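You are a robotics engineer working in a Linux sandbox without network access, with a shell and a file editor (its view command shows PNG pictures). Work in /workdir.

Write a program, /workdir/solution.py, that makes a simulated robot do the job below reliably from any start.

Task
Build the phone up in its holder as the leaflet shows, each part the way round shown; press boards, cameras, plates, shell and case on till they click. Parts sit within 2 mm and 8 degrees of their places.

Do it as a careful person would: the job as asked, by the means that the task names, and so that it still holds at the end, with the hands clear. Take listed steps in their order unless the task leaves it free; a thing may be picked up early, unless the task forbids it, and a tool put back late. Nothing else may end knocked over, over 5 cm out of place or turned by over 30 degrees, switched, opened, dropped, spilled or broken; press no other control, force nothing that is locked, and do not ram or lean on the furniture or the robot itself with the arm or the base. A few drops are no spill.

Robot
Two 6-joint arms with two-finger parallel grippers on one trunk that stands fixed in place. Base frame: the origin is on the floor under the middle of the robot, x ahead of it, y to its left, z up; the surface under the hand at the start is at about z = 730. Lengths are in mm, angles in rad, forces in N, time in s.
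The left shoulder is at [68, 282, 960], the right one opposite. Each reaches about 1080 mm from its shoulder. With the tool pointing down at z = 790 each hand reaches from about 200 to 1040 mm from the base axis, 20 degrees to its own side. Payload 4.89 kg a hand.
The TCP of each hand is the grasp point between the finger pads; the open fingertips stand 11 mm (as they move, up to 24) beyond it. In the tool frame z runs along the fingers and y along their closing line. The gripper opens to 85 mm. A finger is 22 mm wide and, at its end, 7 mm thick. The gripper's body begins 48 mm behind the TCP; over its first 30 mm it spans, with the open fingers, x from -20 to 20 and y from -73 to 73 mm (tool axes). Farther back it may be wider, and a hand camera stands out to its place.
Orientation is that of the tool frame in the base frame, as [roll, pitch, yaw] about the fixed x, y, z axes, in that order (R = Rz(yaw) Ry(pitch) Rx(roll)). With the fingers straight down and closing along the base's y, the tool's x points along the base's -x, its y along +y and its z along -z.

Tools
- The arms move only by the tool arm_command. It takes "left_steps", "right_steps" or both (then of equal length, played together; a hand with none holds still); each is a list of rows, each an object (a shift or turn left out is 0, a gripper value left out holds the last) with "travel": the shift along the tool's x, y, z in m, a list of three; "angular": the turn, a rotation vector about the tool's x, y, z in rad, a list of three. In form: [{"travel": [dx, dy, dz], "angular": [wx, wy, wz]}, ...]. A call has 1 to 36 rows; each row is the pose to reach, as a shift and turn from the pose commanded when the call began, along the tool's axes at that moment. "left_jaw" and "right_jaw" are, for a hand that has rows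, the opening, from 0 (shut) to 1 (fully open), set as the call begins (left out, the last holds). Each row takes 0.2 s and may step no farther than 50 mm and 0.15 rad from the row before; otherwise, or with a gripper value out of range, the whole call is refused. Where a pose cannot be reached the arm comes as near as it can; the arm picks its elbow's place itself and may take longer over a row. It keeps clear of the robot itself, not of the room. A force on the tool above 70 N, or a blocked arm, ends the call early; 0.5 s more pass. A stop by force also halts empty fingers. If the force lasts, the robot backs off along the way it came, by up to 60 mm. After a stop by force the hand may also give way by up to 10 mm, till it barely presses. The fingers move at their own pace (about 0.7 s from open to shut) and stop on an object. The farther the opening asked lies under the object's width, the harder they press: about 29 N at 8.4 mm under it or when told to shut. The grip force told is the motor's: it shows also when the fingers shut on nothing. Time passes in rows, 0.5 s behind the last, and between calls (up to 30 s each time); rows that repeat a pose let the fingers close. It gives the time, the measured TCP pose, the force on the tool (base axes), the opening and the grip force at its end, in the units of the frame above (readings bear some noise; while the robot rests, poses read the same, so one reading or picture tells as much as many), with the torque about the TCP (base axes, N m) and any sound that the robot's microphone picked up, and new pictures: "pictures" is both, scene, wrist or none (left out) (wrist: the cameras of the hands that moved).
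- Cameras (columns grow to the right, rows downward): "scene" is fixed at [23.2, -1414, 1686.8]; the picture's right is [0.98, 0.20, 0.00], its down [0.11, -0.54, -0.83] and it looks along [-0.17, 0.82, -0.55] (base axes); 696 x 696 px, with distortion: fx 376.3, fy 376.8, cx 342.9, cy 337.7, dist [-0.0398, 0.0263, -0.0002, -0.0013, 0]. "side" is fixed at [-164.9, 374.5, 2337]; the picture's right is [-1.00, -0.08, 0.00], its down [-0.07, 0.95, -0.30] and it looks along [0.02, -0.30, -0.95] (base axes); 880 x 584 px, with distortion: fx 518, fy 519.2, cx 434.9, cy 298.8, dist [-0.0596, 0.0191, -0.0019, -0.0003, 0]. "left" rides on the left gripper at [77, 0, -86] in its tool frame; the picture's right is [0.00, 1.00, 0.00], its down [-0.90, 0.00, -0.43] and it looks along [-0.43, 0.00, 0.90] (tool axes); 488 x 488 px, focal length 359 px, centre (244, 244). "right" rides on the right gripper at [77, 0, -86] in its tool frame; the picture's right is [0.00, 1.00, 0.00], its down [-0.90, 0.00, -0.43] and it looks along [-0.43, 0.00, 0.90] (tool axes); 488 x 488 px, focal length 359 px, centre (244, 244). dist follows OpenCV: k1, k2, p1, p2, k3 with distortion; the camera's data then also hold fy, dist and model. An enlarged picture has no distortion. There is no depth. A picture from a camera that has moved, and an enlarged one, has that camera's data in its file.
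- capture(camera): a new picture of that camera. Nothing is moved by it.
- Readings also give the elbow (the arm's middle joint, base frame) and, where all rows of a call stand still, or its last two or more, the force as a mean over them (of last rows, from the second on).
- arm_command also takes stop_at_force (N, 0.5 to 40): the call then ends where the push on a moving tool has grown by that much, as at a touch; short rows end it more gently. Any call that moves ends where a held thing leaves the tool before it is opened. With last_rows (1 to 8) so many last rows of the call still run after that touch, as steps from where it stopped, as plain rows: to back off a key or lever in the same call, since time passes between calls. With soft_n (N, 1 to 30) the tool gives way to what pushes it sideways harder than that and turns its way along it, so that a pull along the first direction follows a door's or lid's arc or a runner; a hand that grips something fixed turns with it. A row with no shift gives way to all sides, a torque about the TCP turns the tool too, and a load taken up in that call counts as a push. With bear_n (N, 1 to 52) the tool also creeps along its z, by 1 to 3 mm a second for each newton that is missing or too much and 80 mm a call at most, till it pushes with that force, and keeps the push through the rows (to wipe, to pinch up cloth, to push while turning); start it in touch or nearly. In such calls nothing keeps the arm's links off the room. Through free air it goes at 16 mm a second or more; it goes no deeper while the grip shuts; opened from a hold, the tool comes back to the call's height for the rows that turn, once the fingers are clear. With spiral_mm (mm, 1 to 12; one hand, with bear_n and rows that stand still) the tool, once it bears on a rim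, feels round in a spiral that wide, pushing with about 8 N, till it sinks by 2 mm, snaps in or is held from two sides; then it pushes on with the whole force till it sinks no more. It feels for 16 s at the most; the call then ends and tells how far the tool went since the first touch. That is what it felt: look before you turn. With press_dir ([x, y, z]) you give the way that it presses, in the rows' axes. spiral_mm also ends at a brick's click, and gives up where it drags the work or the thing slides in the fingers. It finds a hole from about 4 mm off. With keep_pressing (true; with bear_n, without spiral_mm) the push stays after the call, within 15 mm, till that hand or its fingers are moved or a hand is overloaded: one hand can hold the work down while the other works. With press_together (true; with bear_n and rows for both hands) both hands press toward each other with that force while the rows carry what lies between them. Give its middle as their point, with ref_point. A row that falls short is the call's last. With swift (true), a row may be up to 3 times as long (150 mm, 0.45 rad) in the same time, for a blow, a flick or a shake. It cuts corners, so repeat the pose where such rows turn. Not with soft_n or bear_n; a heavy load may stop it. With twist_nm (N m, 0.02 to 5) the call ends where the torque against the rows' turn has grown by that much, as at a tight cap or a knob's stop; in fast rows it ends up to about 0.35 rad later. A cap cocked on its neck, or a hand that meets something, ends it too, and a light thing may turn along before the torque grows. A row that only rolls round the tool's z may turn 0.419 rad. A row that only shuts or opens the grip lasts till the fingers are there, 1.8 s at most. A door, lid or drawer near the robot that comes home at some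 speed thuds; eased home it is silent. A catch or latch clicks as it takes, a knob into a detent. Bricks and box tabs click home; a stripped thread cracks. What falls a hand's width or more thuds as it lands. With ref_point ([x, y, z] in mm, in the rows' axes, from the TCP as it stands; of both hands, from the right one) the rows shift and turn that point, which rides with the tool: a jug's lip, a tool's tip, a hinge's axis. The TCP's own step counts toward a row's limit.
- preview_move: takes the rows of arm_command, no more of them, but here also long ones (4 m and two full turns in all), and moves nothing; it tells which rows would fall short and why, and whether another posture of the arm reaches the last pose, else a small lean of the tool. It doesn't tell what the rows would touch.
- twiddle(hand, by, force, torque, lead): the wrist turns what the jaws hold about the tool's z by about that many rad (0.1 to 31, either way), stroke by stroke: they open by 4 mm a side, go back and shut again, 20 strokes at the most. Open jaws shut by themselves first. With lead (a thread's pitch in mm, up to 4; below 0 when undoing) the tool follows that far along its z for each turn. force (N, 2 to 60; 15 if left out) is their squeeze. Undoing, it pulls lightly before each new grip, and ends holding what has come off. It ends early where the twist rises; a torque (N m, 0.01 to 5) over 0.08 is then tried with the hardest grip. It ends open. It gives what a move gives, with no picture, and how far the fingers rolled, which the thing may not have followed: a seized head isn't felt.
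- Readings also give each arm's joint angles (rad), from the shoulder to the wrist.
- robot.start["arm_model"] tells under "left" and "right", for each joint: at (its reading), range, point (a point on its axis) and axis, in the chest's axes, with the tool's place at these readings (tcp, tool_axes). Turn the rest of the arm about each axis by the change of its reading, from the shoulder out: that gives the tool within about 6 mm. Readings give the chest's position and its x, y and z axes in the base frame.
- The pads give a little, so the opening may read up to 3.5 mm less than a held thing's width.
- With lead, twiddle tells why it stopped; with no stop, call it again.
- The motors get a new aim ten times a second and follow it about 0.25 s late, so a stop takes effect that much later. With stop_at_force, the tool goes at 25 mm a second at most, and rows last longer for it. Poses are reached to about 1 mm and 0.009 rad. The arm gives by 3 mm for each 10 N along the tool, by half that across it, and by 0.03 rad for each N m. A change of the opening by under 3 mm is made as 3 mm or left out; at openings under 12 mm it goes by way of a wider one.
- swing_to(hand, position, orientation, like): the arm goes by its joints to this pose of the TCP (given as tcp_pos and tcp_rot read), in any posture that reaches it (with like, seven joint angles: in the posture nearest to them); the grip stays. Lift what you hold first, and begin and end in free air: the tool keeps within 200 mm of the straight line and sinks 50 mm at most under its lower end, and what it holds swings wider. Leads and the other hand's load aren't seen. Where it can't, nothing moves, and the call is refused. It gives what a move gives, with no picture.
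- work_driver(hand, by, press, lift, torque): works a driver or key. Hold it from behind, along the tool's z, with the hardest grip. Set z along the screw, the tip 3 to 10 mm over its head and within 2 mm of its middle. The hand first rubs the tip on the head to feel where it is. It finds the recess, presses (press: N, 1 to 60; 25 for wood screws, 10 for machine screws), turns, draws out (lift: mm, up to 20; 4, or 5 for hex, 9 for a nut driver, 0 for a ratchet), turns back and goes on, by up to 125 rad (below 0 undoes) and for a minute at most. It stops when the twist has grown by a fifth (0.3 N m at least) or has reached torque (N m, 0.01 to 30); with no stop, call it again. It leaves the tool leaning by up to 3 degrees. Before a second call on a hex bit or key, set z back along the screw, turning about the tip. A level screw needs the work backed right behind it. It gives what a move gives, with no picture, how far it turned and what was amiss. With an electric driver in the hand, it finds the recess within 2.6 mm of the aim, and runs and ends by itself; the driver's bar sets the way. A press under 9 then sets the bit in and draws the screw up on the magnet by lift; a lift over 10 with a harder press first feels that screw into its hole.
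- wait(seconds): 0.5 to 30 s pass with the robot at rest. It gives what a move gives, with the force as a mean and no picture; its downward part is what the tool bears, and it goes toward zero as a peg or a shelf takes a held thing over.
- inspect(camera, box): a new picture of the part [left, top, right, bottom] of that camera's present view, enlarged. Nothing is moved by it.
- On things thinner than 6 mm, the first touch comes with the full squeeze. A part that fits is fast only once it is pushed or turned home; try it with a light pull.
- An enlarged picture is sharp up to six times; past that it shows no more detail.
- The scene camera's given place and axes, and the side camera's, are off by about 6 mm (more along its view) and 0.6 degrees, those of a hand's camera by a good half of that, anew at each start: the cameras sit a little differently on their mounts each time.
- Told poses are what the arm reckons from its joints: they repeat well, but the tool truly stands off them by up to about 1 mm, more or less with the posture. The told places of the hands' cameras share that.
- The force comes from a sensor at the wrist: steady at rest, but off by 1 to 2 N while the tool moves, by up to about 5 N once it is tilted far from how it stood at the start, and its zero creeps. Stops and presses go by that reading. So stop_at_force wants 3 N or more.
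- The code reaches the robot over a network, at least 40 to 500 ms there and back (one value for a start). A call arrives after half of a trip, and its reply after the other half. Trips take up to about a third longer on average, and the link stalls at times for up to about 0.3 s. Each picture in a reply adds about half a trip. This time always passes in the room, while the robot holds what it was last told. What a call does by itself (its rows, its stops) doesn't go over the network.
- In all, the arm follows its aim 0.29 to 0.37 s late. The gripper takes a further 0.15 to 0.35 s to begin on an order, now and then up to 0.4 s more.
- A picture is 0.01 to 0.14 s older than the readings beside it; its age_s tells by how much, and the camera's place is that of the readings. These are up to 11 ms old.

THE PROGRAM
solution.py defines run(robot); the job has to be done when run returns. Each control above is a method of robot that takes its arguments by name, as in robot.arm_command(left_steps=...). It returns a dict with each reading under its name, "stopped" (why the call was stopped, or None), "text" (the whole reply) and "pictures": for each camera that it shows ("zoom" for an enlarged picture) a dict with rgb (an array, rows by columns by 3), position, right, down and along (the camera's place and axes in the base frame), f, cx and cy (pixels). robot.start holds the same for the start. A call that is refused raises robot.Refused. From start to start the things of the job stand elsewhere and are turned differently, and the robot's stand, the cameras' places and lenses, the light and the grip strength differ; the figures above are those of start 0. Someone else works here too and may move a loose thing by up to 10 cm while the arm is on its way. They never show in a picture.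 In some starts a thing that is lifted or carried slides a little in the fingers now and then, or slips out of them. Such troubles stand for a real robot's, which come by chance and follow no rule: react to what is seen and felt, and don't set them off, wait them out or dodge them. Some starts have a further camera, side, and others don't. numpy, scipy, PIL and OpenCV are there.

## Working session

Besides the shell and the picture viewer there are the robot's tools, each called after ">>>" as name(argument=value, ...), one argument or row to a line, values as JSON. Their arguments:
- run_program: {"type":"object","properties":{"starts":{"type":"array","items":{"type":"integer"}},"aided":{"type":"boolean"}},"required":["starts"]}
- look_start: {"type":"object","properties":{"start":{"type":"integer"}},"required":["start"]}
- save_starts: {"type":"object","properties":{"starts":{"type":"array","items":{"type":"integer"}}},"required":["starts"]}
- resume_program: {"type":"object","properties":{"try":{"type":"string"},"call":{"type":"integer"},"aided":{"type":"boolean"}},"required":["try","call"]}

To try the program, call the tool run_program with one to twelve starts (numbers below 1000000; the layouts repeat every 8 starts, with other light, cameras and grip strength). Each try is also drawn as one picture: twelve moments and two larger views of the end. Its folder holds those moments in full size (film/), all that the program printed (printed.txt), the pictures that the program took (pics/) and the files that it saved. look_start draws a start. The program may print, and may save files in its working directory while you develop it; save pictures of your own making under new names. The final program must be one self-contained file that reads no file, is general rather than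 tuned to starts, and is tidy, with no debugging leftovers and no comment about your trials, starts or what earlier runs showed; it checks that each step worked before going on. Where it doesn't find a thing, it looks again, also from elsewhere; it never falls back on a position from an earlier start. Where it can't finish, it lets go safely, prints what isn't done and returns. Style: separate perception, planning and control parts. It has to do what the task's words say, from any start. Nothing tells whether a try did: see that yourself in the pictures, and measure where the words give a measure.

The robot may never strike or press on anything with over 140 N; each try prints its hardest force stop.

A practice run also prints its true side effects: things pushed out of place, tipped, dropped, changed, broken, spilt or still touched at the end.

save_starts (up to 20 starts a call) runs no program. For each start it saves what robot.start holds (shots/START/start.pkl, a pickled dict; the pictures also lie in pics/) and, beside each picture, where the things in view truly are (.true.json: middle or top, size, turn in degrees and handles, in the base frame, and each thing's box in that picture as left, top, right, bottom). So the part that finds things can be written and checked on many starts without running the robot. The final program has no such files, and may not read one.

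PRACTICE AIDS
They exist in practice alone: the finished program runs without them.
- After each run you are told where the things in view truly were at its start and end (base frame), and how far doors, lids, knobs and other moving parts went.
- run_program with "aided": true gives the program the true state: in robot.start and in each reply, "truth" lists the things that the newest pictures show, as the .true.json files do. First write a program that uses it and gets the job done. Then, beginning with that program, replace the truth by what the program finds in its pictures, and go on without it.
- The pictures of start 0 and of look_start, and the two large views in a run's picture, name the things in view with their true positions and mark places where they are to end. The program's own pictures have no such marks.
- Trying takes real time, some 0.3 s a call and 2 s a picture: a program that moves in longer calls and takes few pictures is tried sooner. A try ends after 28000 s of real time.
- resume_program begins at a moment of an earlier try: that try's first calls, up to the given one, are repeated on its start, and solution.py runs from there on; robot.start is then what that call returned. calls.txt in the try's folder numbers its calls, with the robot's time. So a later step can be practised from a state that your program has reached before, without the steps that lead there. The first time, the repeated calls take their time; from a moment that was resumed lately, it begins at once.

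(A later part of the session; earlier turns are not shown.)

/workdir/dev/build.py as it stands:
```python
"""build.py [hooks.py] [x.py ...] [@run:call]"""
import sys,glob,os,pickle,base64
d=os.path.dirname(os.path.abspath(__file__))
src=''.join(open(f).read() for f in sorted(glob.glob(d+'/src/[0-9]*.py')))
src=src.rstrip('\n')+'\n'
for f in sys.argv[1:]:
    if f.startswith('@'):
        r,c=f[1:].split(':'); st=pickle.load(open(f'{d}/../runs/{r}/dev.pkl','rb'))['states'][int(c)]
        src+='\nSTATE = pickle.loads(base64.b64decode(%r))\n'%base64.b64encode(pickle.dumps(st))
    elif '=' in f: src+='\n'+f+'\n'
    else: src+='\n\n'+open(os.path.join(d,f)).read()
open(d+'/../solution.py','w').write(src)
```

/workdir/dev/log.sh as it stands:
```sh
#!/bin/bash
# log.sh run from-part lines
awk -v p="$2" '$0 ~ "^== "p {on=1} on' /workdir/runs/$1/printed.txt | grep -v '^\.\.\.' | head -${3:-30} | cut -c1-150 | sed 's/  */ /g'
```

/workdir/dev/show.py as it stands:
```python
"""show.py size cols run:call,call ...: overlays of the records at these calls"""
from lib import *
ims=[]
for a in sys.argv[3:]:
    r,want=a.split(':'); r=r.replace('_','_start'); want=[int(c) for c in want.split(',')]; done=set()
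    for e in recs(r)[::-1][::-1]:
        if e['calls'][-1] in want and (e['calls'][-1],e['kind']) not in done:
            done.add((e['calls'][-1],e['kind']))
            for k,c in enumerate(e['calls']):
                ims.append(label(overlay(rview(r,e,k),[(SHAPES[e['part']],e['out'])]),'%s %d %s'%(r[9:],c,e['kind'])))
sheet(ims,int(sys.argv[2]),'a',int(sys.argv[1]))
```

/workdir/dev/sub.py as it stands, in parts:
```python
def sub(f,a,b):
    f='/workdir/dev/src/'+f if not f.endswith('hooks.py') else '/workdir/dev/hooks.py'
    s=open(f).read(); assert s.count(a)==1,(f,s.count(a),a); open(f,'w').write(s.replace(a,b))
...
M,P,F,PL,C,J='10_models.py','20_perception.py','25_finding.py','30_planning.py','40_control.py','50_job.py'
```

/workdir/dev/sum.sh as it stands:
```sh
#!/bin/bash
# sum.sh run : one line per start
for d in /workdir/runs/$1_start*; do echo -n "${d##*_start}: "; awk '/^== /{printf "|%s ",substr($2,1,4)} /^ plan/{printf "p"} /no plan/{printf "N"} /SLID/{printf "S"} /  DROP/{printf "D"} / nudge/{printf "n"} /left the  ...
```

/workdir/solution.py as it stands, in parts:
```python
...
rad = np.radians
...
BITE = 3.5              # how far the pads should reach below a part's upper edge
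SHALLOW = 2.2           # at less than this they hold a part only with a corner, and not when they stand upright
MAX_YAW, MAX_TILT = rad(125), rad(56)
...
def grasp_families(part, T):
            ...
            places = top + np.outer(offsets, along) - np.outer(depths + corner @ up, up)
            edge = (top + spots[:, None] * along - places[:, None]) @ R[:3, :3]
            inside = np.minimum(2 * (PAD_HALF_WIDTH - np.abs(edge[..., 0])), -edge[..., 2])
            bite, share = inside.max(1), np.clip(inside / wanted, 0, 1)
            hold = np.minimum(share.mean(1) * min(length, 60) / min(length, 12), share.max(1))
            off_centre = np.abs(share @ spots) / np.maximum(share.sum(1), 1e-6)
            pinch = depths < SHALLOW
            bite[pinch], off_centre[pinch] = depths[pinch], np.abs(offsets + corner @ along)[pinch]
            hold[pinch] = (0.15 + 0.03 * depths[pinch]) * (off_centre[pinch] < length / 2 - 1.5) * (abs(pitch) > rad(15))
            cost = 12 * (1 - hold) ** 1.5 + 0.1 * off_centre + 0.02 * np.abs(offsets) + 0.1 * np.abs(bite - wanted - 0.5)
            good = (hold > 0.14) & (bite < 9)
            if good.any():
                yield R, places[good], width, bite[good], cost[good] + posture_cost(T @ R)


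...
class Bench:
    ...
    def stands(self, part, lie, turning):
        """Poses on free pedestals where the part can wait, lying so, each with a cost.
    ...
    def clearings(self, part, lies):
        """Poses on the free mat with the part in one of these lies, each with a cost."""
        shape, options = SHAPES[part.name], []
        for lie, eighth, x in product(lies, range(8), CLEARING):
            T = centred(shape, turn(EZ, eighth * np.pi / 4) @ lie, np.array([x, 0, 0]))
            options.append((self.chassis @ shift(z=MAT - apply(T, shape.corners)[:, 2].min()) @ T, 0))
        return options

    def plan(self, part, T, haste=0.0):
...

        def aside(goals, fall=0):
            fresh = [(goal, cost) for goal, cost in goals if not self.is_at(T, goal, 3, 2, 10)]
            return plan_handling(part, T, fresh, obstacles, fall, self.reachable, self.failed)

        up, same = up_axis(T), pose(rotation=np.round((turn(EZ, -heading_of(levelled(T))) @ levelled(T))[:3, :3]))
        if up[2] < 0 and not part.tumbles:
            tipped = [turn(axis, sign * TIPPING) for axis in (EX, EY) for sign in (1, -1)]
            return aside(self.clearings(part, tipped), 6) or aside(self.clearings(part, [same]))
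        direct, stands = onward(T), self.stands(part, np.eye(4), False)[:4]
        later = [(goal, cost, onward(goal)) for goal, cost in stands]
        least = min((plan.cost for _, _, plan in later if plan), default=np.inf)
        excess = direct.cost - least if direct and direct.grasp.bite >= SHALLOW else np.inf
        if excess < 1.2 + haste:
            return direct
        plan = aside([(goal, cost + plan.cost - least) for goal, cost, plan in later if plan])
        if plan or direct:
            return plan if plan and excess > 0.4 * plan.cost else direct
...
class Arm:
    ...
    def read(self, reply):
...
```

View /workdir/pics/a.png

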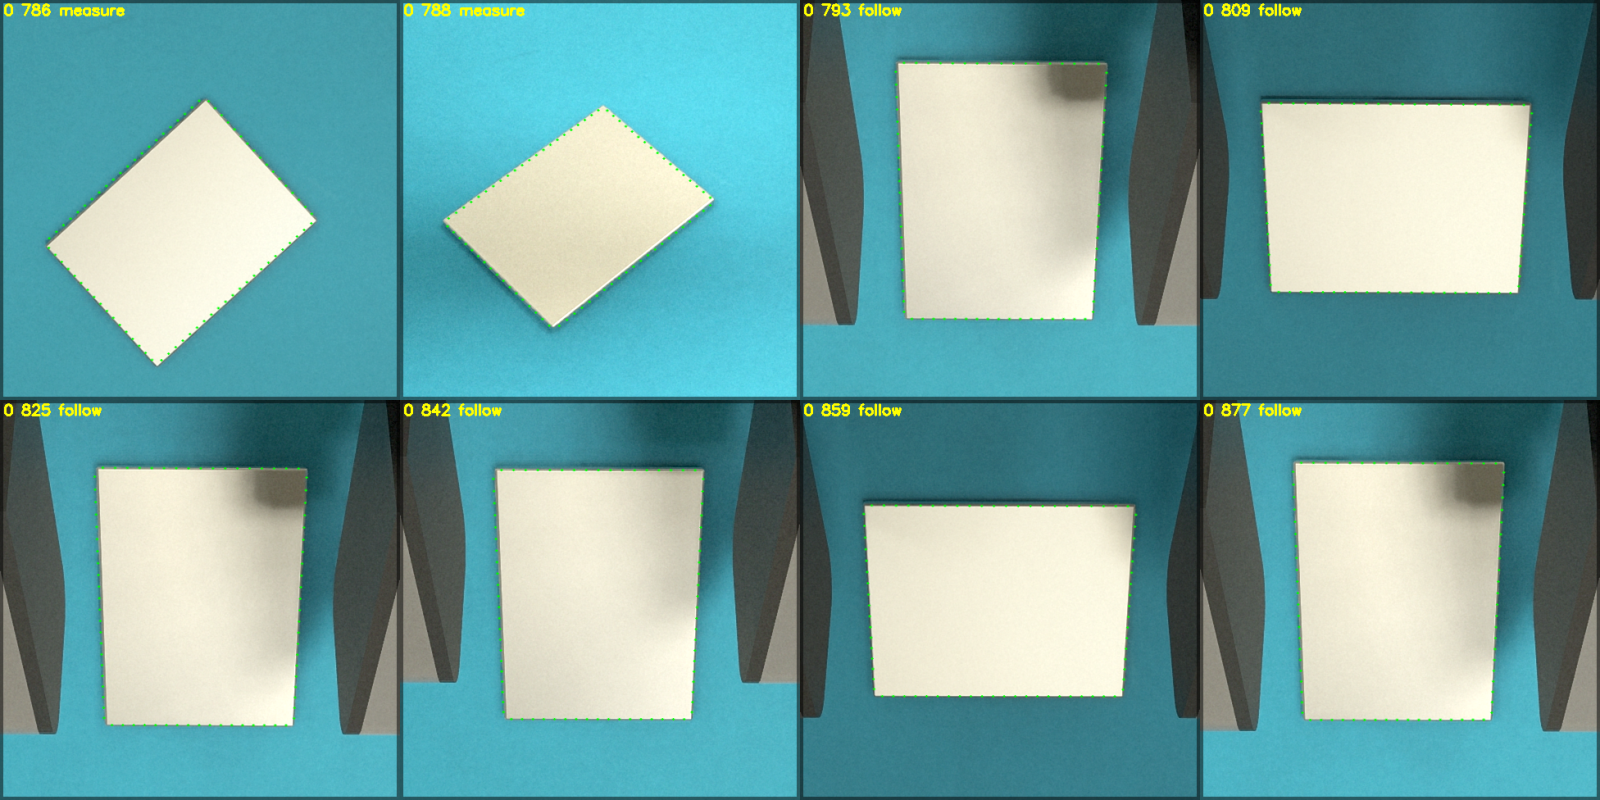

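```bash
cd /workdir && bash dev/log.sh 027_start0 "vibr" 32; echo; bash dev/log.sh 027_start6 "SIM" 60 | grep -v "T: tcp"
```

```text
== vibration motor (call 259, cpu 38)
 #266 measure 0.57/0.46/0.89 [-140.5 140.4 -8.2] [ 0.3 25.6 0.4]
 plan 6.6 w 7.1 bite 2.9 slack 2.5 at [4.7 0. 2.5] pick 1/26 -> [19. 30. 3.] 0/0
 #269 follow 0.69/0.68 [ 0.05 0. -0.03] [-0.1 0. -0.5] open 12.2
 #274 gripped 0.43/0.48 [-0.59 0.08 -0.12] [ 0.4 -0.6 -0.7] open 7.2
 #277 in_hand 0.87 open 7.2
 drop 5.4 left 0.1 [-1. -0.3 0.7] [ 0.71 -0.29 5.5 ]
 #288 in_place 0.62/0.43/0.77 [-0.1 -0.47 4.07] [ 0.1 0.1 -1.7]
 #288 measure 0.60/0.36/0.78 seat [-0.07 -0.31 4.49] [ 0. 0. -1.8]
 plan 6.0 w 7.1 bite 2.6 slack 2.5 at [5.4 0. 2.9] pick -2/0 -> [19. 30. 3.] 0/0
 #291 follow 0.69/0.64 [ 0.71 -0.03 -0.04] [ 0. -0.1 0.3] open 12.5
 #296 gripped 0.41/0.31 [-0.26 -0.42 -0.29] [-0.8 2.4 1.2] open 7.2
 #296 T: tcp-aim [-0.42 -0.25 -0.48] F [ 0. -1.3 -0.2] open 7.2 
Trying again: the vibration motor is not seen between the fingers.
 #303 measure 0.66/0.41/0.76 seat [-1.19 -0.24 6.16] [2.5 7.4 0.8]
 plan 5.8 w 7.1 bite 2.9 slack 2.5 at [4.7 0. 2.5] pick 1/8 -> [19. 30. 3.] 0/0
 #306 follow 0.56/0.77 [ 0.49 -0.13 0.01] [-0.4 -0.8 -0.5] open 12.5
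 #311 gripped 0.46/0.43 [ 0.03 -0.01 -0.13] [-0.2 -0.3 -0.2] open 7.2
 #314 in_hand 0.83 open 7.2
 drop 5.0 left 1.3 [-0.5 -1.2 3.3] [ 0.32 -0.16 6.31]
 #325 in_place 0.61/0.55/0.76 [ 0.66 -0.3 2.25] [ 0.1 0.3 -0. ]
 touch 5.05 0
 #333 measure 0.95/0.00/0.85 seat [-0.98 -0.48 8.51] [161.3 0.9 78.8]
 plan 1.4 w 7.1 bite 4.3 slack 2.5 at [2.9 0. 2.7] pick 0/26 -> [-138. 0. -13.] 0/-12
 #337 follow 0.89/0.89 [ 0.11 -0.06 0.57] [0.1 0.8 0.2] open 12.2
 #342 gripped 0.75/0.64 [-0.27 0.04 -0.77] [0.1 3.7 0.1] open 7.2
 #345 in_hand 0.87 open 7.2
 drop 0.0 left 1.3 [-0.5 0.2 4.7] [ 1.29 -0.49 -0.09]
 #356 measure 0.81/0.81/0.81 [-127.5 0.8 -20.7] [ -0. 0. -179.8]
 plan 6.9 w 13.5 bite 2.9 slack 2.5 at [0. 0.1 2.5] pick -90/0 -> [19. 30. 3.] 90/0
 #359 follow 0.63/0.53 [-0.17 0.07 0.03] [-0.2 -0. 0. ] open 18.2
 #364 gripped 0.69/0.35 [-0.22 -0.93 1.45] [-0.1 -2.2 -1.7] open 13.7

== SIM carrier (call 1084, cpu 94)
 #1093 measure 0.80/0.80/0.88 [-134.5 -7. -15.4] [180. -0. 0.]
 plan 21.2 w 22.9 bite 0.5 slack 1.7 at [ 0. 2.1 -7.9] pick -90/-50 -> [-135. -1. -13.] -90/55
 #1098 follow 0.98/0.55 [ 0.3 -1.14 1.39] [-0.7 0.3 0.3] open 26.0
Trying again: the fingers did not close on the SIM carrier.
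 #1110 measure 0.83/0.83/0.86 [-133.6 -7.7 -15.2] [180. -3.3 0. ]
 plan 21.5 w 22.9 bite 3.6 slack 2.5 at [ 0. 0.7 -5. ] pick 88/55 -> [-136. 1. -13.] -45/-50
 #1118 follow 0.81/0.80 [ 0.77 -0.55 0.7 ] [1.3 0.1 0.2] open 27.6
 #1123 gripped 0.74/0.77 [0.22 0.24 0.07] [ 2.5 -0.7 -0.6] open 23.1
 #1127 in_hand 0.95 open 23.1
 drop 3.8 left 0.6 [-0.8 1.2 6.3] [-0.37 -4.31 1.64]
 #1138 measure 0.36/0.36/0.64 [-136.9 1. -20.4] [85.4 33.6 33.6]
 cannot lie there
 #1144 measure 0.81/0.81/0.88 [-139.9 5.8 -18.5] [ -1.5 -5.5 -138. ]
 plan 11.4 w 22.9 bite 1.2 slack 2.5 at [ 0. -10.5 4.4] pick -49/17 -> [ 51. -250. -10.] 90/20
 #1147 follow 0.69/0.50 [-0.04 -0.05 0.05] [ 0.8 -0.3 -0.2] open 27.6
 #1151 stopped in row 4 (right hand): the held thing left the tool; the commanded pose is now the measured one
Trying again: the fingers did not close on the SIM carrier.
 #1159 measure 0.78/0.78/0.88 [-141.3 0.8 -18.6] [ -0.4 -5.8 -141.8]
 plan 11.3 w 22.9 bite 2.0 slack 1.7 at [ 0. -2.8 1.8] pick -52/8 -> [ 51. -250. -10.] 90/12
 #1162 follow 0.69/0.50 [0.17 0.05 0.05] [-0.1 0.1 0.6] open 26.5
 #1167 stopped in row 5 (right hand): the held thing left the tool; the commanded pose is now the measured one
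 #1169 gripped 0.61/0.37 [-0.33 -1.64 0.28] [ 0.7 1.1 -3.2] open 22.9
 #1173 in_hand 0.91 open 22.9
 drop 0.0 left 0.1 [2.6 1.1 4.2] [0.11 0.39 0.07]
 #1184 measure 0.78/0.78/0.89 [ 50.8 -250. -10.6] [ 0. 0. -0.5]
 plan 3.3 w 14.3 bite 4.0 slack 2.5 at [-8.4 0. -1.7] pick -0/-12 -> [-32. 39. 3.] 0/-12
 #1187 follow 0.78/0.91 [-0.27 -0.02 0.02] [ 0.1 0. -0.1] open 19.5
 #1192 gripped 0.67/0.89 [ 0.77 -0.12 0.63] [-8.6 0.5 -0.4] open 14.8
Trying again: the SIM carrier lies askew between the fingers.
 #1199 measure 0.79/0.79/0.91 [ 50.7 -250.5 -10.6] [ 0. 0. -0.1]
 plan 3.7 w 14.3 bite 4.0 slack 2.5 at [-14. 0. -2.2] pick -0/0 -> [-32. 39. 3.] 0/0
 #1202 follow 0.72/0.92 [-0.19 0.4 0.09] [-0. -0.1 -0. ] open 18.7
 #1207 gripped 0.68/0.92 [ 0.52 -0.11 0.05] [-2. -0.1 0.3] open 14.3
 #1210 in_hand 0.94 open 14.3
 #1215 in_hand 0.89 open 14.3
 try 0 0 [-10.61 -0.79 -0.68 0. -0. -0. ]
 got [ 0.03 -0.2 -0.45 0. -0. -0. ] [0.4 1.7 3.8]
 #1224 in_place 0.85/0.85/0.64 [-0.6 -0.36 0.53] [ 0. -5.2 -0.4]
 pushed 13.708304252723554 [1.7 1. 1.5]
 pushed -1.29169119087491 [-4. 2.3 2.5]
== bumper case (call 1231, cpu 106)
 #1237 measure 0.92/0.88/0.83 [ -52.3 -204.4 -10. ] [ 0. -0. 3.5]
 plan 0.6 w 61.0 bite 7.5 slack 2.5 at [ 0. -0. 3.1] pick -86/0 -> [0. 0. 3.] -90/0
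 #1240 follow 0.96/0.66 [0.15 0.23 0.08] [-0.1 -0.2 0. ] open 66.3
 #1245 gripped 0.90/0.63 [-0.12 0.13 0.23] [-0.1 0.4 -0.1] open 60.8
 #1248 in_hand 0.96 open 60.8
 drop 0.0 left 1.5 [0.8 0.4 4.4] [0.02 0.26 1.53]
 #1259 in_place 0.96/0.96/0.86 [0.51 0.25 0.84] [ 0.2 -0.1 -0.1]
 touch 1.30 0
 press 22 1.20 0
 touch 1.20 0
 #1266 heard: snap
 press 31 -0.00 1
end call 1269 cpu 107
```

```bash
cd /workdir && for d in runs/023_start* runs/027_start*; do echo -n "${d##*/}: "; awk '/^== /{on=($2=="vibration")} on&&/^ plan/{printf "P%s w%s b%s %s->%s | ",$2,$4,$6,$(NF-5),$NF} on&&/^  drop/{printf "d%s l%s | ",$2,$4} on&&/touch/{printf "t%s ",$2}' $d/printed.txt; echo; done; python dev/show.py 400 4 027_0:288,303,325,333
```

```text
023_start32: P5.6 w7.1 b3.1 0/0->0/0 | d5.8 l-0.1 | t0.05 
023_start33: P5.6 w7.1 b3.1 -0/0->-0/0 | d5.0 l0.3 | t0.15 
023_start34: P5.6 w7.1 b3.1 -0/0->-0/0 | d6.2 l0.5 | t0.05 
023_start35: P5.6 w7.1 b3.1 -0/0->0/0 | d4.7 l0.8 | t-0.25 
023_start36: P5.6 w7.1 b3.1 -0/0->0/0 | d5.3 l-0.1 | t0.35 
023_start37: P5.6 w7.1 b3.1 -0/0->-0/0 | d5.3 l0.3 | t0.05 
023_start38: P5.6 w7.1 b3.1 -0/0->-0/0 | d4.8 l0.4 | t-0.15 
023_start39: P5.6 w7.1 b3.1 -0/0->0/0 | d5.5 l-0.3 | t0.25 
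027_start0: P6.6 w7.1 b2.9 1/26->0/0 | d5.4 l0.1 | P6.0 w7.1 b2.6 -2/0->0/0 | P5.8 w7.1 b2.9 1/8->0/0 | d5.0 l1.3 | t5.05 P1.4 w7.1 b4.3 0/26->0/-12 | d0.0 l1.3 | P6.9 w13.5 b2.9 -90/0->90/0 | d6.1 l0.3 | t0.25 
027_start5: P5.6 w7.1 b2.9 1/0->0/0 | d5.2 l-0.1 | t0.15 
027_start6: P5.6 w7.1 b2.9 0/0->0/0 | d4.6 l0.0 | t0.15 
```

View /workdir/pics/a.png

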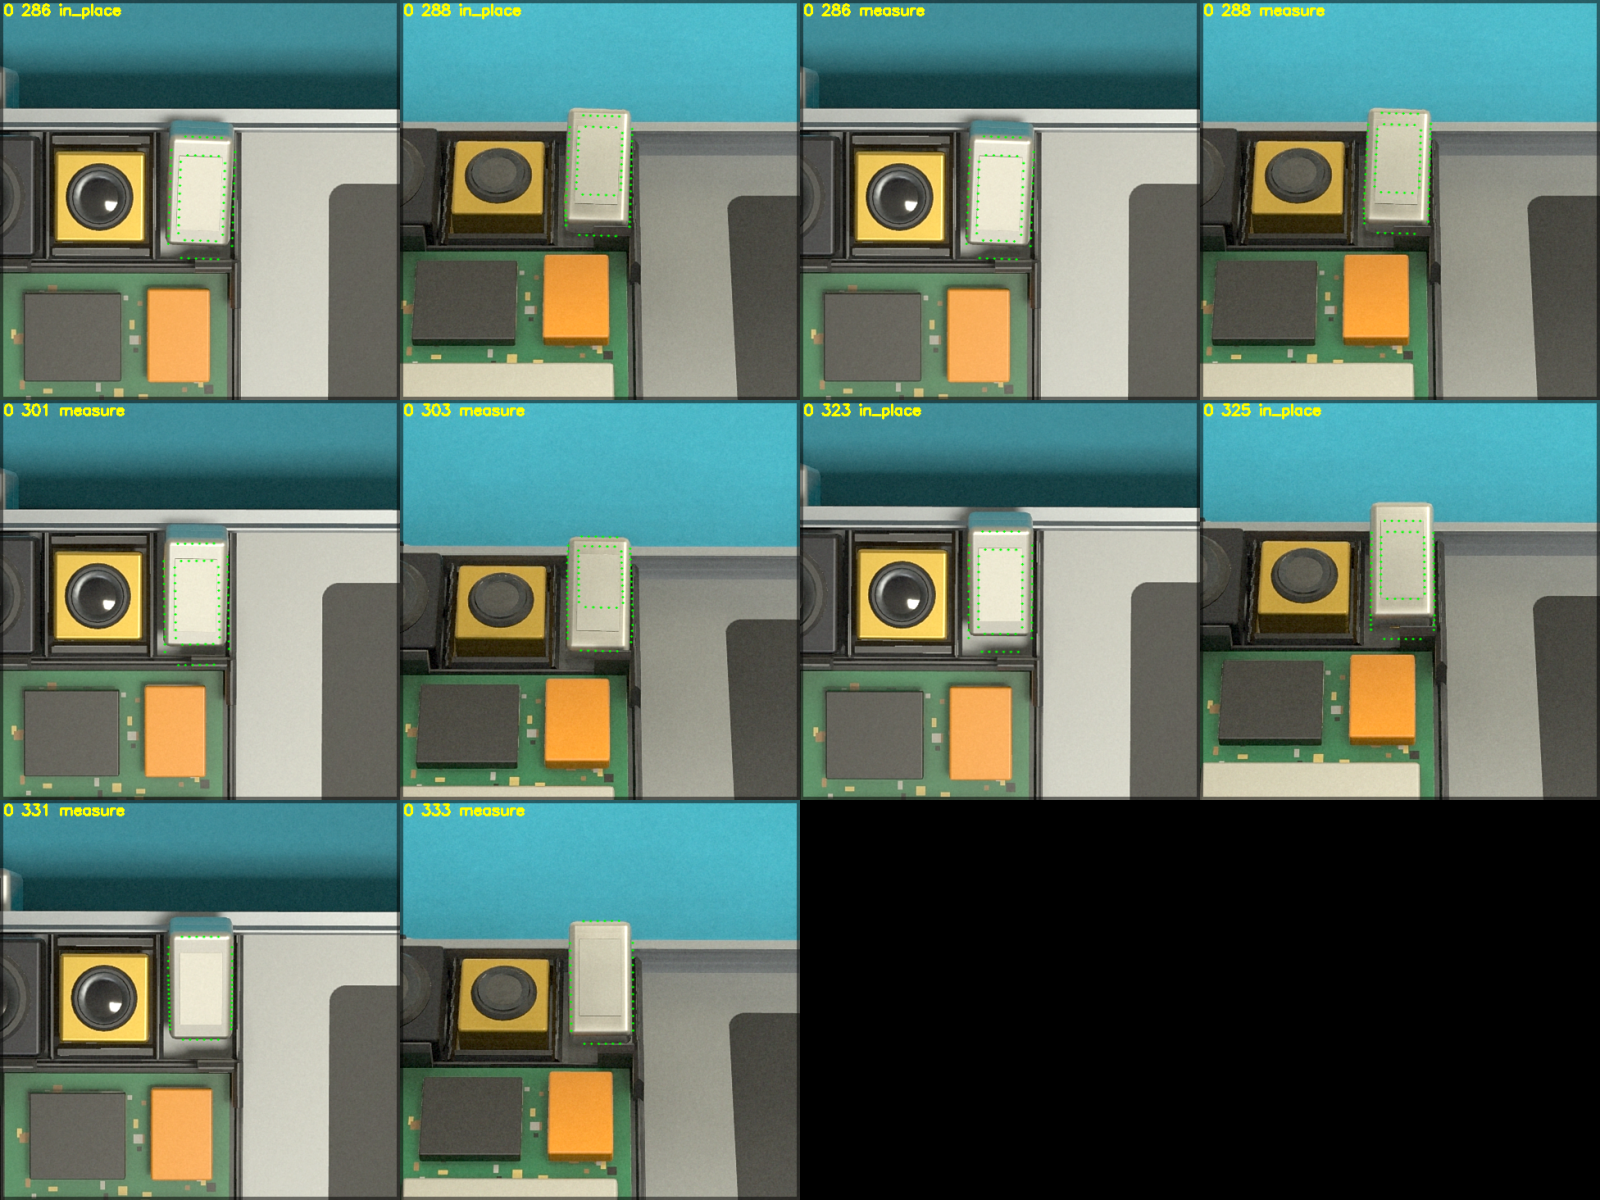

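```bash
cd /workdir && cat dev/sub.py && nproc && cat > /tmp/e.py <<'EOF'
import sys; sys.path.insert(0,'/workdir/dev')
from sub import *
sub(PL,"* (abs(pitch) > rad(15))","* (rad(15) < abs(pitch) < rad(30))")
sub(PL,"SHALLOW = 2.2           # at less than this they hold a part only with a corner, and not when they stand upright",
"SHALLOW = 2.2           # at less than this they hold a part only with a corner, and only when they lean a little")
sub(PL,"""            return aside(self.clearings(part, tipped), 6) or aside(self.clearings(part, [same]))
""","""            return (aside(self.clearings(part, tipped), 6) or aside(self.stands(part, same, False))
                    or aside(self.clearings(part, [same])))
""")
EOF
python /tmp/e.py && python dev/build.py hooks.py stress.py "FLIP=('board shield','antenna plate','SIM carrier')" "DROP=0.4" && tail -3 solution.py && python -c "import ast;ast.parse(open('/workdir/solution.py').read())"
```

```text
def sub(f,a,b):
    f='/workdir/dev/src/'+f if not f.endswith('hooks.py') else '/workdir/dev/hooks.py'
    s=open(f).read(); assert s.count(a)==1,(f,s.count(a),a); open(f,'w').write(s.replace(a,b))
def cut(f,a,b,new):
    f='/workdir/dev/src/'+f
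    s=open(f).read(); i=s.index(a); j=s.index(b,i) if b else len(s); open(f,'w').write(s[:i]+new+s[j:])
M,P,F,PL,C,J='10_models.py','20_perception.py','25_finding.py','30_planning.py','40_control.py','50_job.py'
2
FLIP=('board shield','antenna plate','SIM carrier')

DROP=0.4
```

>>> run_program(
  starts=[1,2,3,4,7,14],
  aided=true,
)

```text
start 1: the program ran to its end; ended at 2223 s after 1433 calls; force stops 0; side effects: none; picture: runs/028_start1/film.png
truly, at the start (base frame, mm): earpiece middle [579.0, 247.0, 736.0], turned -91.0 degrees; loudspeaker middle [476.0, 223.0, 736.0], turned -93.0 degrees; lithium battery middle [633.0, -168.0, 743.0], turned -86.0 degrees; sim carrier middle [618.0, -241.0, 738.0], turned -76.0 degrees; main board middle [530.0, 210.0, 740.0], turned -89.0 degrees; board shield middle [594.0, 203.0, 738.0], turned -105.0 degrees; small camera middle [530.0, 140.0, 743.0], turned -90.0 degrees; charging board middle [621.0, 156.0, 739.0], turned -90.0 degrees; antenna plate middle [530.0, 255.0, 741.0], turned -90.0 degrees; rear shell middle [440.0, -200.0, 743.0], turned -90.0 degrees; bumper case middle [535.0, -200.0, 745.0], turned -90.0 degrees; precision driver middle [626.0, 351.0, 795.0], turned -90.0 degrees; precision driver middle [626.0, 387.0, 795.0], turned -90.0 degrees; precision driver middle [662.0, 351.0, 795.0], turned -90.0 degrees; precision driver middle [662.0, 387.0, 795.0], turned -90.0 degrees; precision driver middle [626.0, 423.0, 795.0], turned -90.0 degrees
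truly, at the end (base frame, mm): earpiece middle [581.0, 58.0, 756.0], turned -91.0 degrees; loudspeaker middle [592.0, -50.0, 756.0], turned 90.0 degrees; lithium battery middle [580.0, -8.0, 756.0], turned -90.0 degrees; main board middle [573.0, 39.0, 757.0], turned -90.0 degrees; board shield middle [573.0, 39.0, 760.0], turned -90.0 degrees; small camera middle [599.0, 40.0, 756.0], turned -91.0 degrees; charging board middle [567.0, -50.0, 755.0], turned -90.0 degrees; antenna plate middle [464.0, 0.0, 731.0], turned -87.0 degrees; rear shell middle [580.0, 0.0, 759.0], turned -90.0 degrees; bumper case middle [580.0, 0.0, 758.0], turned -90.0 degrees; precision driver middle [626.0, 387.0, 795.0], turned -90.0 degrees; precision driver middle [626.0, 423.0, 795.0], turned -90.0 degrees; precision driver middle [626.0, 351.0, 795.0], turned -90.0 degrees; precision driver middle [626.0, 459.0, 795.0], turned -90.0 degrees; bit ring middle [435.0, 405.0, 741.0], turned -90.0 degrees; precision driver middle [662.0, 387.0, 795.0], turned -90.0 degrees
.............................................................................................................................................................................................................................................................................................................................................................................................................................................................................................................................................................................................................................................................................................................................................................................................................................................................................................................................................................................................................................................................................................................................................................................................................................................................................................................................................................................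......................................................................................................................................................................................................................................................................................................................................................................................................................................................................................................................................................................................................................................................................................................................................................................................................................................................................................................................................................................................................................................................................................................................................................................................................................

start 2: the program ran to its end; ended at 1901 s after 1184 calls; force stops 0; side effects: none; picture: runs/028_start2/film.png
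truly, at the start (base frame, mm): earpiece middle [585.0, 151.0, 736.0], turned -110.0 degrees; loudspeaker middle [480.0, 189.0, 736.0], turned -81.0 degrees; lithium battery middle [630.0, -165.0, 743.0], turned -90.0 degrees; sim carrier middle [634.0, -238.0, 737.0], turned -104.0 degrees; main board middle [549.0, 197.0, 740.0], turned -84.0 degrees; board shield middle [620.0, 195.0, 741.0], turned -90.0 degrees; large camera middle [440.0, 195.0, 744.0], turned -90.0 degrees; small camera middle [530.0, 140.0, 743.0], turned -90.0 degrees; charging board middle [620.0, 140.0, 742.0], turned -90.0 degrees; antenna plate middle [549.0, 255.0, 741.0], turned -90.0 degrees; rear shell middle [440.0, -200.0, 743.0], turned -90.0 degrees; bumper case middle [535.0, -200.0, 745.0], turned -90.0 degrees; precision driver middle [626.0, 351.0, 795.0], turned -90.0 degrees; precision driver middle [662.0, 351.0, 795.0], turned -90.0 degrees; precision driver middle [626.0, 387.0, 795.0], turned -90.0 degrees; precision driver middle [662.0, 387.0, 795.0], turned -90.0 degrees
truly, at the end (base frame, mm): earpiece middle [580.0, 57.0, 756.0], turned -90.0 degrees; loudspeaker middle [593.0, -51.0, 756.0], turned -90.0 degrees; lithium battery middle [580.0, -7.0, 756.0], turned -90.0 degrees; sim carrier middle [563.0, 39.0, 753.0], turned -89.0 degrees; main board middle [573.0, 39.0, 757.0], turned -90.0 degrees; board shield middle [620.0, 195.0, 741.0], turned -90.0 degrees; small camera middle [599.0, 40.0, 756.0], turned -92.0 degrees; charging board middle [567.0, -50.0, 755.0], turned -90.0 degrees; antenna plate middle [474.0, 5.0, 731.0], turned -90.0 degrees; rear shell middle [580.0, 0.0, 759.0], turned -90.0 degrees; bumper case middle [580.0, 0.0, 758.0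], turned -90.0 degrees; precision driver middle [626.0, 387.0, 795.0], turned -90.0 degrees; precision driver middle [626.0, 423.0, 795.0], turned -90.0 degrees; precision driver middle [628.0, 352.0, 795.0], turned -73.0 degrees; precision driver middle [626.0, 459.0, 795.0], turned -90.0 degrees; spare bit middle [548.0, 392.0, 748.0], turned -90.0 degrees
......................................................................................................................................................................................................................................................................................................................................................................................................................................................................................................................................................................................................................................................................................................................................................................................................................................................................................................................................................................................................................................................................................................................................................................................................................................................................................................................................................................................................................................................................................................................................................................................................................................................................................................................................................................................................................................................................................................................................................................................................................................................................................................................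.............................................................................................................................................................................................................................................................................................................................................................................................................................................................................

start 3: the program ran to its end; ended at 4684 s after 2804 calls; force stops 0; side effects: none; picture: runs/028_start3/film.png
truly, at the start (base frame, mm): earpiece middle [620.0, 255.0, 743.0], turned -90.0 degrees; loudspeaker middle [434.0, 238.0, 736.0], turned -90.0 degrees; lithium battery middle [630.0, -165.0, 743.0], turned -90.0 degrees; sim carrier middle [632.0, -238.0, 737.0], turned -99.0 degrees; main board middle [530.0, 195.0, 741.0], turned -90.0 degrees; board shield middle [619.0, 206.0, 740.0], turned -86.0 degrees; large camera middle [440.0, 195.0, 744.0], turned -90.0 degrees; small camera middle [530.0, 140.0, 743.0], turned -90.0 degrees; charging board middle [579.0, 166.0, 735.0], turned -93.0 degrees; antenna plate middle [565.0, 255.0, 738.0], turned -90.0 degrees; rear shell middle [440.0, -200.0, 743.0], turned -90.0 degrees; bumper case middle [535.0, -200.0, 745.0], turned -90.0 degrees; precision driver middle [626.0, 351.0, 795.0], turned -90.0 degrees; precision driver middle [662.0, 351.0, 795.0], turned -90.0 degrees; precision driver middle [626.0, 387.0, 795.0], turned -90.0 degrees; precision driver middle [662.0, 387.0, 795.0], turned -90.0 degrees
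truly, at the end (base frame, mm): earpiece middle [580.0, 57.0, 756.0], turned -90.0 degrees; loudspeaker middle [592.0, -51.0, 756.0], turned -89.0 degrees; lithium battery middle [580.0, -7.0, 756.0], turned -90.0 degrees; sim carrier middle [476.0, 0.0, 731.0], turned 83.0 degrees; main board middle [573.0, 39.0, 757.0], turned -90.0 degrees; board shield middle [451.0, -5.0, 731.0], turned 12.0 degrees; large camera middle [599.0, 54.0, 757.0], turned -88.0 degrees; small camera middle [599.0, 40.0, 756.0], turned -90.0 degrees; charging board middle [567.0, -51.0, 755.0], turned -93.0 degrees; antenna plate middle [470.0, 11.0, 732.0], turned -56.0 degrees; rear shell middle [580.0, 0.0, 759.0], turned -90.0 degrees; bumper case middle [580.0, 0.0, 758.0], turned -90.0 degrees; precision driver middle [626.0, 387.0, 795.0], turned -90.0 degrees; precision driver middle [626.0, 423.0, 795.0], turned -90.0 degrees; precision driver middle [626.0, 351.0, 795.0], turned -90.0 degrees; precision driver middle [626.0, 459.0, 795.0], turned -90.0 degrees
.................................................................................................................................................................................................................................................................................................................................................................................................................................................................................................................................................................................................................................................................................................................................................................................................................................................................................................................................................................................................................................................................................................................................................................................................................................................................................................................................................................................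..................................................................................................................................................................................................................................................................................................................................................................................................................................................................................................................................................................................................................................................................................................................................................................................................................................................................................................................................................................................................................................................................................................................................................................................................................

start 4: the program ran to its end; ended at 3010 s after 1583 calls; force stops 0; side effects: none; picture: runs/028_start4/film.png
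truly, at the start (base frame, mm): vibration motor middle [440.0, 140.0, 743.0], turned -90.0 degrees; earpiece middle [595.0, 258.0, 736.0], turned -86.0 degrees; loudspeaker middle [461.0, 239.0, 736.0], turned -93.0 degrees; lithium battery middle [630.0, -165.0, 743.0], turned -90.0 degrees; sim carrier middle [620.0, -252.0, 740.0], turned -85.0 degrees; main board middle [530.0, 195.0, 741.0], turned -90.0 degrees; board shield middle [616.0, 216.0, 738.0], turned -79.0 degrees; large camera middle [440.0, 195.0, 744.0], turned -90.0 degrees; small camera middle [617.0, 140.0, 743.0], turned -95.0 degrees; charging board middle [582.0, 159.0, 735.0], turned -64.0 degrees; antenna plate middle [531.0, 239.0, 738.0], turned -100.0 degrees; rear shell middle [440.0, -200.0, 743.0], turned -90.0 degrees; bumper case middle [535.0, -200.0, 745.0], turned -90.0 degrees; phone chassis middle [580.0, 0.0, 755.0], turned -90.0 degrees; precision driver middle [626.0, 351.0, 795.0], turned -90.0 degrees; precision driver middle [626.0, 387.0, 795.0], turned -90.0 degrees
truly, at the end (base frame, mm): vibration motor middle [599.0, 29.0, 756.0], turned -90.0 degrees; earpiece middle [580.0, 57.0, 756.0], turned -89.0 degrees; loudspeaker middle [592.0, -51.0, 756.0], turned -90.0 degrees; lithium battery middle [580.0, -8.0, 756.0], turned -90.0 degrees; sim carrier middle [473.0, -1.0, 732.0], turned -84.0 degrees; main board middle [573.0, 39.0, 757.0], turned -90.0 degrees; board shield middle [460.0, -1.0, 731.0], turned -4.0 degrees; large camera middle [599.0, 54.0, 757.0], turned -89.0 degrees; small camera middle [599.0, 40.0, 756.0], turned -91.0 degrees; charging board middle [567.0, -51.0, 755.0], turned -90.0 degrees; antenna plate middle [580.0, -51.0, 760.0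], turned -90.0 degrees; rear shell middle [580.0, 0.0, 759.0], turned -90.0 degrees; bumper case middle [580.0, 0.0, 758.0], turned -90.0 degrees; precision driver middle [626.0, 387.0, 795.0], turned -90.0 degrees; precision driver middle [626.0, 423.0, 795.0], turned -90.0 degrees; precision driver middle [626.0, 351.0, 795.0], turned -90.0 degrees
..............................................................................................................................................................................................................................................................................................................................................................................................................................................................................................................................................................................................................................................................................................................................................................................................................................................................................................................................................................................................................................................................................................................................................................................................................................................................................................................................................................................................................................................................................................................................................................................................................................................................................................................................................................................................................................................................................................................................................................................................................................................................................................................................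.....................................................................................................................................................................................................................................................................................................................................................................................................................................................................

start 7: the program ran to its end; ended at 2219 s after 1256 calls; force stops 0; side effects: none; picture: runs/028_start7/film.png
truly, at the start (base frame, mm): earpiece middle [631.0, 241.0, 736.0], turned -119.0 degrees; loudspeaker middle [477.0, 224.0, 736.0], turned -88.0 degrees; lithium battery middle [630.0, -165.0, 743.0], turned -90.0 degrees; sim carrier middle [636.0, -251.0, 741.0], turned -93.0 degrees; main board middle [529.0, 195.0, 741.0], turned -88.0 degrees; board shield middle [618.0, 197.0, 741.0], turned -87.0 degrees; small camera middle [530.0, 140.0, 743.0], turned -90.0 degrees; charging board middle [578.0, 149.0, 735.0], turned -80.0 degrees; antenna plate middle [530.0, 255.0, 741.0], turned -90.0 degrees; rear shell middle [440.0, -200.0, 743.0], turned -90.0 degrees; bumper case middle [541.0, -203.0, 745.0], turned -93.0 degrees; precision driver middle [626.0, 351.0, 795.0], turned -90.0 degrees; precision driver middle [626.0, 387.0, 795.0], turned -90.0 degrees; precision driver middle [662.0, 351.0, 795.0], turned -90.0 degrees; precision driver middle [662.0, 387.0, 795.0], turned -90.0 degrees; precision driver middle [626.0, 423.0, 795.0], turned -90.0 degrees
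truly, at the end (base frame, mm): earpiece middle [580.0, 57.0, 756.0], turned -90.0 degrees; loudspeaker middle [592.0, -50.0, 756.0], turned -89.0 degrees; lithium battery middle [580.0, -8.0, 756.0], turned -90.0 degrees; sim carrier middle [563.0, 39.0, 753.0], turned -90.0 degrees; main board middle [573.0, 39.0, 757.0], turned -90.0 degrees; board shield middle [472.0, -3.0, 731.0], turned -180.0 degrees; small camera middle [599.0, 40.0, 756.0], turned -90.0 degrees; charging board middle [567.0, -51.0, 755.0], turned -91.0 degrees; antenna plate middle [580.0, -51.0, 760.0], turned 90.0 degrees; rear shell middle [580.0, 0.0, 759.0], turned -90.0 degrees; bumper case middle [580.0, 0.0, 758.0], turned -90.0 degrees; precision driver middle [626.0, 387.0, 795.0], turned -90.0 degrees; precision driver middle [626.0, 423.0, 795.0], turned -90.0 degrees; precision driver middle [626.0, 351.0, 795.0], turned -90.0 degrees; precision driver middle [626.0, 459.0, 795.0], turned -90.0 degrees; spare bit middle [548.0, 392.0, 748.0], turned -90.0 degrees
...............................................................................................................................................................................................................................................................................................................................................................................................................................................................................................................................................................................................................................................................................................................................................................................................................................................................................................................................................................................................................................................................................................................................................................................................................................................................................................................................................................................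....................................................................................................................................................................................................................................................................................................................................................................................................................................................................................................................................................................................................................................................................................................................................................................................................................................................................................................................................................................................................................................................................................................................................................................................................................

start 14: the program ran to its end; ended at 2744 s after 1658 calls; force stops 0; side effects: none; picture: runs/028_start14/film.png
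truly, at the start (base frame, mm): vibration motor middle [440.0, 140.0, 743.0], turned -90.0 degrees; earpiece middle [622.0, 241.0, 736.0], turned 91.0 degrees; loudspeaker middle [445.0, 238.0, 736.0], turned -91.0 degrees; lithium battery middle [630.0, -165.0, 743.0], turned -90.0 degrees; sim carrier middle [632.0, -249.0, 741.0], turned -95.0 degrees; main board middle [540.0, 194.0, 741.0], turned -91.0 degrees; board shield middle [613.0, 195.0, 741.0], turned -91.0 degrees; large camera middle [440.0, 195.0, 744.0], turned -90.0 degrees; small camera middle [530.0, 140.0, 743.0], turned -90.0 degrees; charging board middle [620.0, 140.0, 742.0], turned -90.0 degrees; antenna plate middle [530.0, 255.0, 741.0], turned -90.0 degrees; rear shell middle [440.0, -200.0, 743.0], turned -90.0 degrees; bumper case middle [528.0, -204.0, 745.0], turned -86.0 degrees; precision driver middle [626.0, 351.0, 795.0], turned -90.0 degrees; precision driver middle [662.0, 351.0, 795.0], turned -90.0 degrees; precision driver middle [626.0, 387.0, 795.0], turned -90.0 degrees
truly, at the end (base frame, mm): vibration motor middle [599.0, 29.0, 756.0], turned -91.0 degrees; earpiece middle [580.0, 57.0, 756.0], turned -89.0 degrees; loudspeaker middle [592.0, -51.0, 756.0], turned -90.0 degrees; lithium battery middle [580.0, -8.0, 756.0], turned -90.0 degrees; sim carrier middle [563.0, 39.0, 753.0], turned -90.0 degrees; main board middle [573.0, 39.0, 757.0], turned -90.0 degrees; board shield middle [485.0, -63.0, 731.0], turned -88.0 degrees; large camera middle [599.0, 54.0, 757.0], turned -91.0 degrees; small camera middle [599.0, 40.0, 756.0], turned -91.0 degrees; charging board middle [567.0, -51.0, 755.0], turned -90.0 degrees; antenna plate middle [470.0, -8.0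, 731.0], turned -86.0 degrees; rear shell middle [580.0, 0.0, 759.0], turned -90.0 degrees; bumper case middle [580.0, 0.0, 758.0], turned -90.0 degrees; precision driver middle [626.0, 387.0, 795.0], turned -90.0 degrees; precision driver middle [626.0, 423.0, 795.0], turned -90.0 degrees; precision driver middle [626.0, 351.0, 795.0], turned -90.0 degrees
.......................................................................................................................................................................................................................................................................................................................................................................................................................................................................................................................................................................................................................................................................................................................................................................................................................................................................................................................................................................................................................................................................................................................................................................................................................................................................................................................................................................................................................................................................................................................................................................................................................................................................................................................................................................................................................................................................................................................................................................................................................................................................................................................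............................................................................................................................................................................................................................................................................................................................................................................................................................................................................
```

```bash
cd /workdir && bash dev/sum.sh 028; grep -h "DROP at\|GAVE" runs/028_start*/printed.txt | tr '\n' ';' | sed 's/  */ /g' | cut -c1-1800
```

```text
1: |main pp*|larg p*|smal p*|vibr p.|earp p.|char ppD!pppp*|loud pD!p.|batt p.|flip ppLpp|boar ppD!p*|flip p|ante pL!pL!p!pL!pL!pL!pL!pL!pL!pL!pL!p!pL!pLL!!p!!p! GAVEUP |rear p.*|flip pp|SIM ppD!pp>14>-1|bump pD!p.* [1433,166]
14: |main pD!pp*|larg p*|smal pD!p*|vibr pD!p!p!p.|earp ppD!pp.|char p*|loud pp.|batt p.|flip p|boar p!pL!pL!pL!p!pL!pL!pL!pL!pL!p!p!p!p!pL!pL!p!pL! GAVEUP |flip p|ante pL!pL!p!pL!p!pL!pL!p!pL!pL!pL!pL!p!p!pL!pL!pL!p! GAVEUP |rear pD!p.*|flip pp|SIM p!pL!pL!pD!p!pppL!pL!pL!p!p!pL!pL!pp>15>-1|bump p.* [1658,161]
2: |main ppD!ppS*|larg p*|smal p*|vibr p.|earp p.|char pD!ppL*|loud p.|batt pD!p.|flip p GAVEUP |flip p|ante pL!pL!p!pL!pL!pL!pL!p!p!p!pL!pL!pL!pL!pL!p!pL!pL! GAVEUP |rear pD!p.*|flip ppp|SIM pL!p!pD!ppSpLL!pL!pp>14>-1|bump pD!.* [1184,122]
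3: |main pD!p*|larg p*|smal p*|vibr p!p!pD!p!pL!p.|earp pD!.|char ppL*|loud pp.|batt p.|flip pppS|boar p!p!p!pL!pL!pL!pL!pL!pL!pL!pL!pL!p!pL!pL!pL!p!p! GAVEUP |flip pN|ante p!N!N!N!N!N!N!N!N!N!N!N!N!N!N!N!N!N! GAVEUP |rear p*|flip pppLLp|SIM pL!!!!!!!!!!!!!!!!!! GAVEUP |bump p.* [2804,967]
4: |main pD!pp*|larg pD!pp*|smal pD!p*|vibr p!p!p!p!p!p!p!p!p!p!p!p!p!p!p!p!p! GAVEUP |earp p.|char ppD!*|loud pp.|batt p.|flip p|boar pL!pL!pL!pL!pL!p!p!pL!p!pL!p!pL!p!pL!p!pL!pL!pLL! GAVEUP |flip pppp|ante pLp*|rear p*|flip p|SIM p!p!p!p!p!p!p!p!p!p!p!p!p!p!p!p!p!p! GAVEUP |bump p.* [1583,225]
7: |main pD!p*|larg pD!pp*|smal p*|vibr p.|earp pD!p.|char pp!p!p*|loud p.|batt p.|flip p|boar p!p!p!p!pL!pL!p!pL!p!pL!p!pL!p!pL!pL!p!pL!p! GAVEUP |flip p|ante ppppL*|rear pL!p*|flip ppppL|SIM pp!p!pSp>14>-1|bump p.* [1256,140]
 DROP at [-130. 238. 30.]; DROP at [-11. 4. 29.]; DROP at [-139. 255. 29.];GAVE UP the antenna plate could not be fitted; DROP at [-85. -69. 27.]; DROP at [ 0. 0. 29.]; DROP at [-15. 78. 31.]; DROP at [-40. 125. 28.]; DROP at [19. 30. 25.]; DROP at [-140. 194. 35.];GAVE UP the board shield could not be fitted;GAVE UP the antenna plate could not be fitted; DROP at [-109. -154. 32.]; DROP at [-64. -69. 30.]; DROP at [-8. 39. 32.]; DROP at [ 29. 101. 30.]; DROP at [ 39. -130. 30.];GAVE UP the left arm did not get where it was sent;GAVE UP the antenna plate could not be fitted; DROP at [-141. -200. 32.]; DROP at [ -21. -139. 29.]; DROP at [-0. 0. 24.]; DROP at [-50. 195. 30.]; DROP at [-137. 156. 32.]; DROP at [ 1. 58. 21.];GAVE UP the board shield could not be fitted;GAVE UP the antenna plate could not be fitted;GAVE UP the SIM carrier could not be fitted; DROP at [-27. 108. 31.]; DROP at [-10. 79. 29.]; DROP at [ 36. 141. 28.];GAVE UP the vibration motor could not be fitted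; DROP at [-13. -51. 19.];GAVE UP the board shield could not be fitted;GAVE UP the SIM carrier could not be fitted; DROP at [-22. 91. 30.]; DROP at [19. 54. 25.]; DROP at [-122. 148. 29.];GAVE UP the board shield could not be fitted;
```

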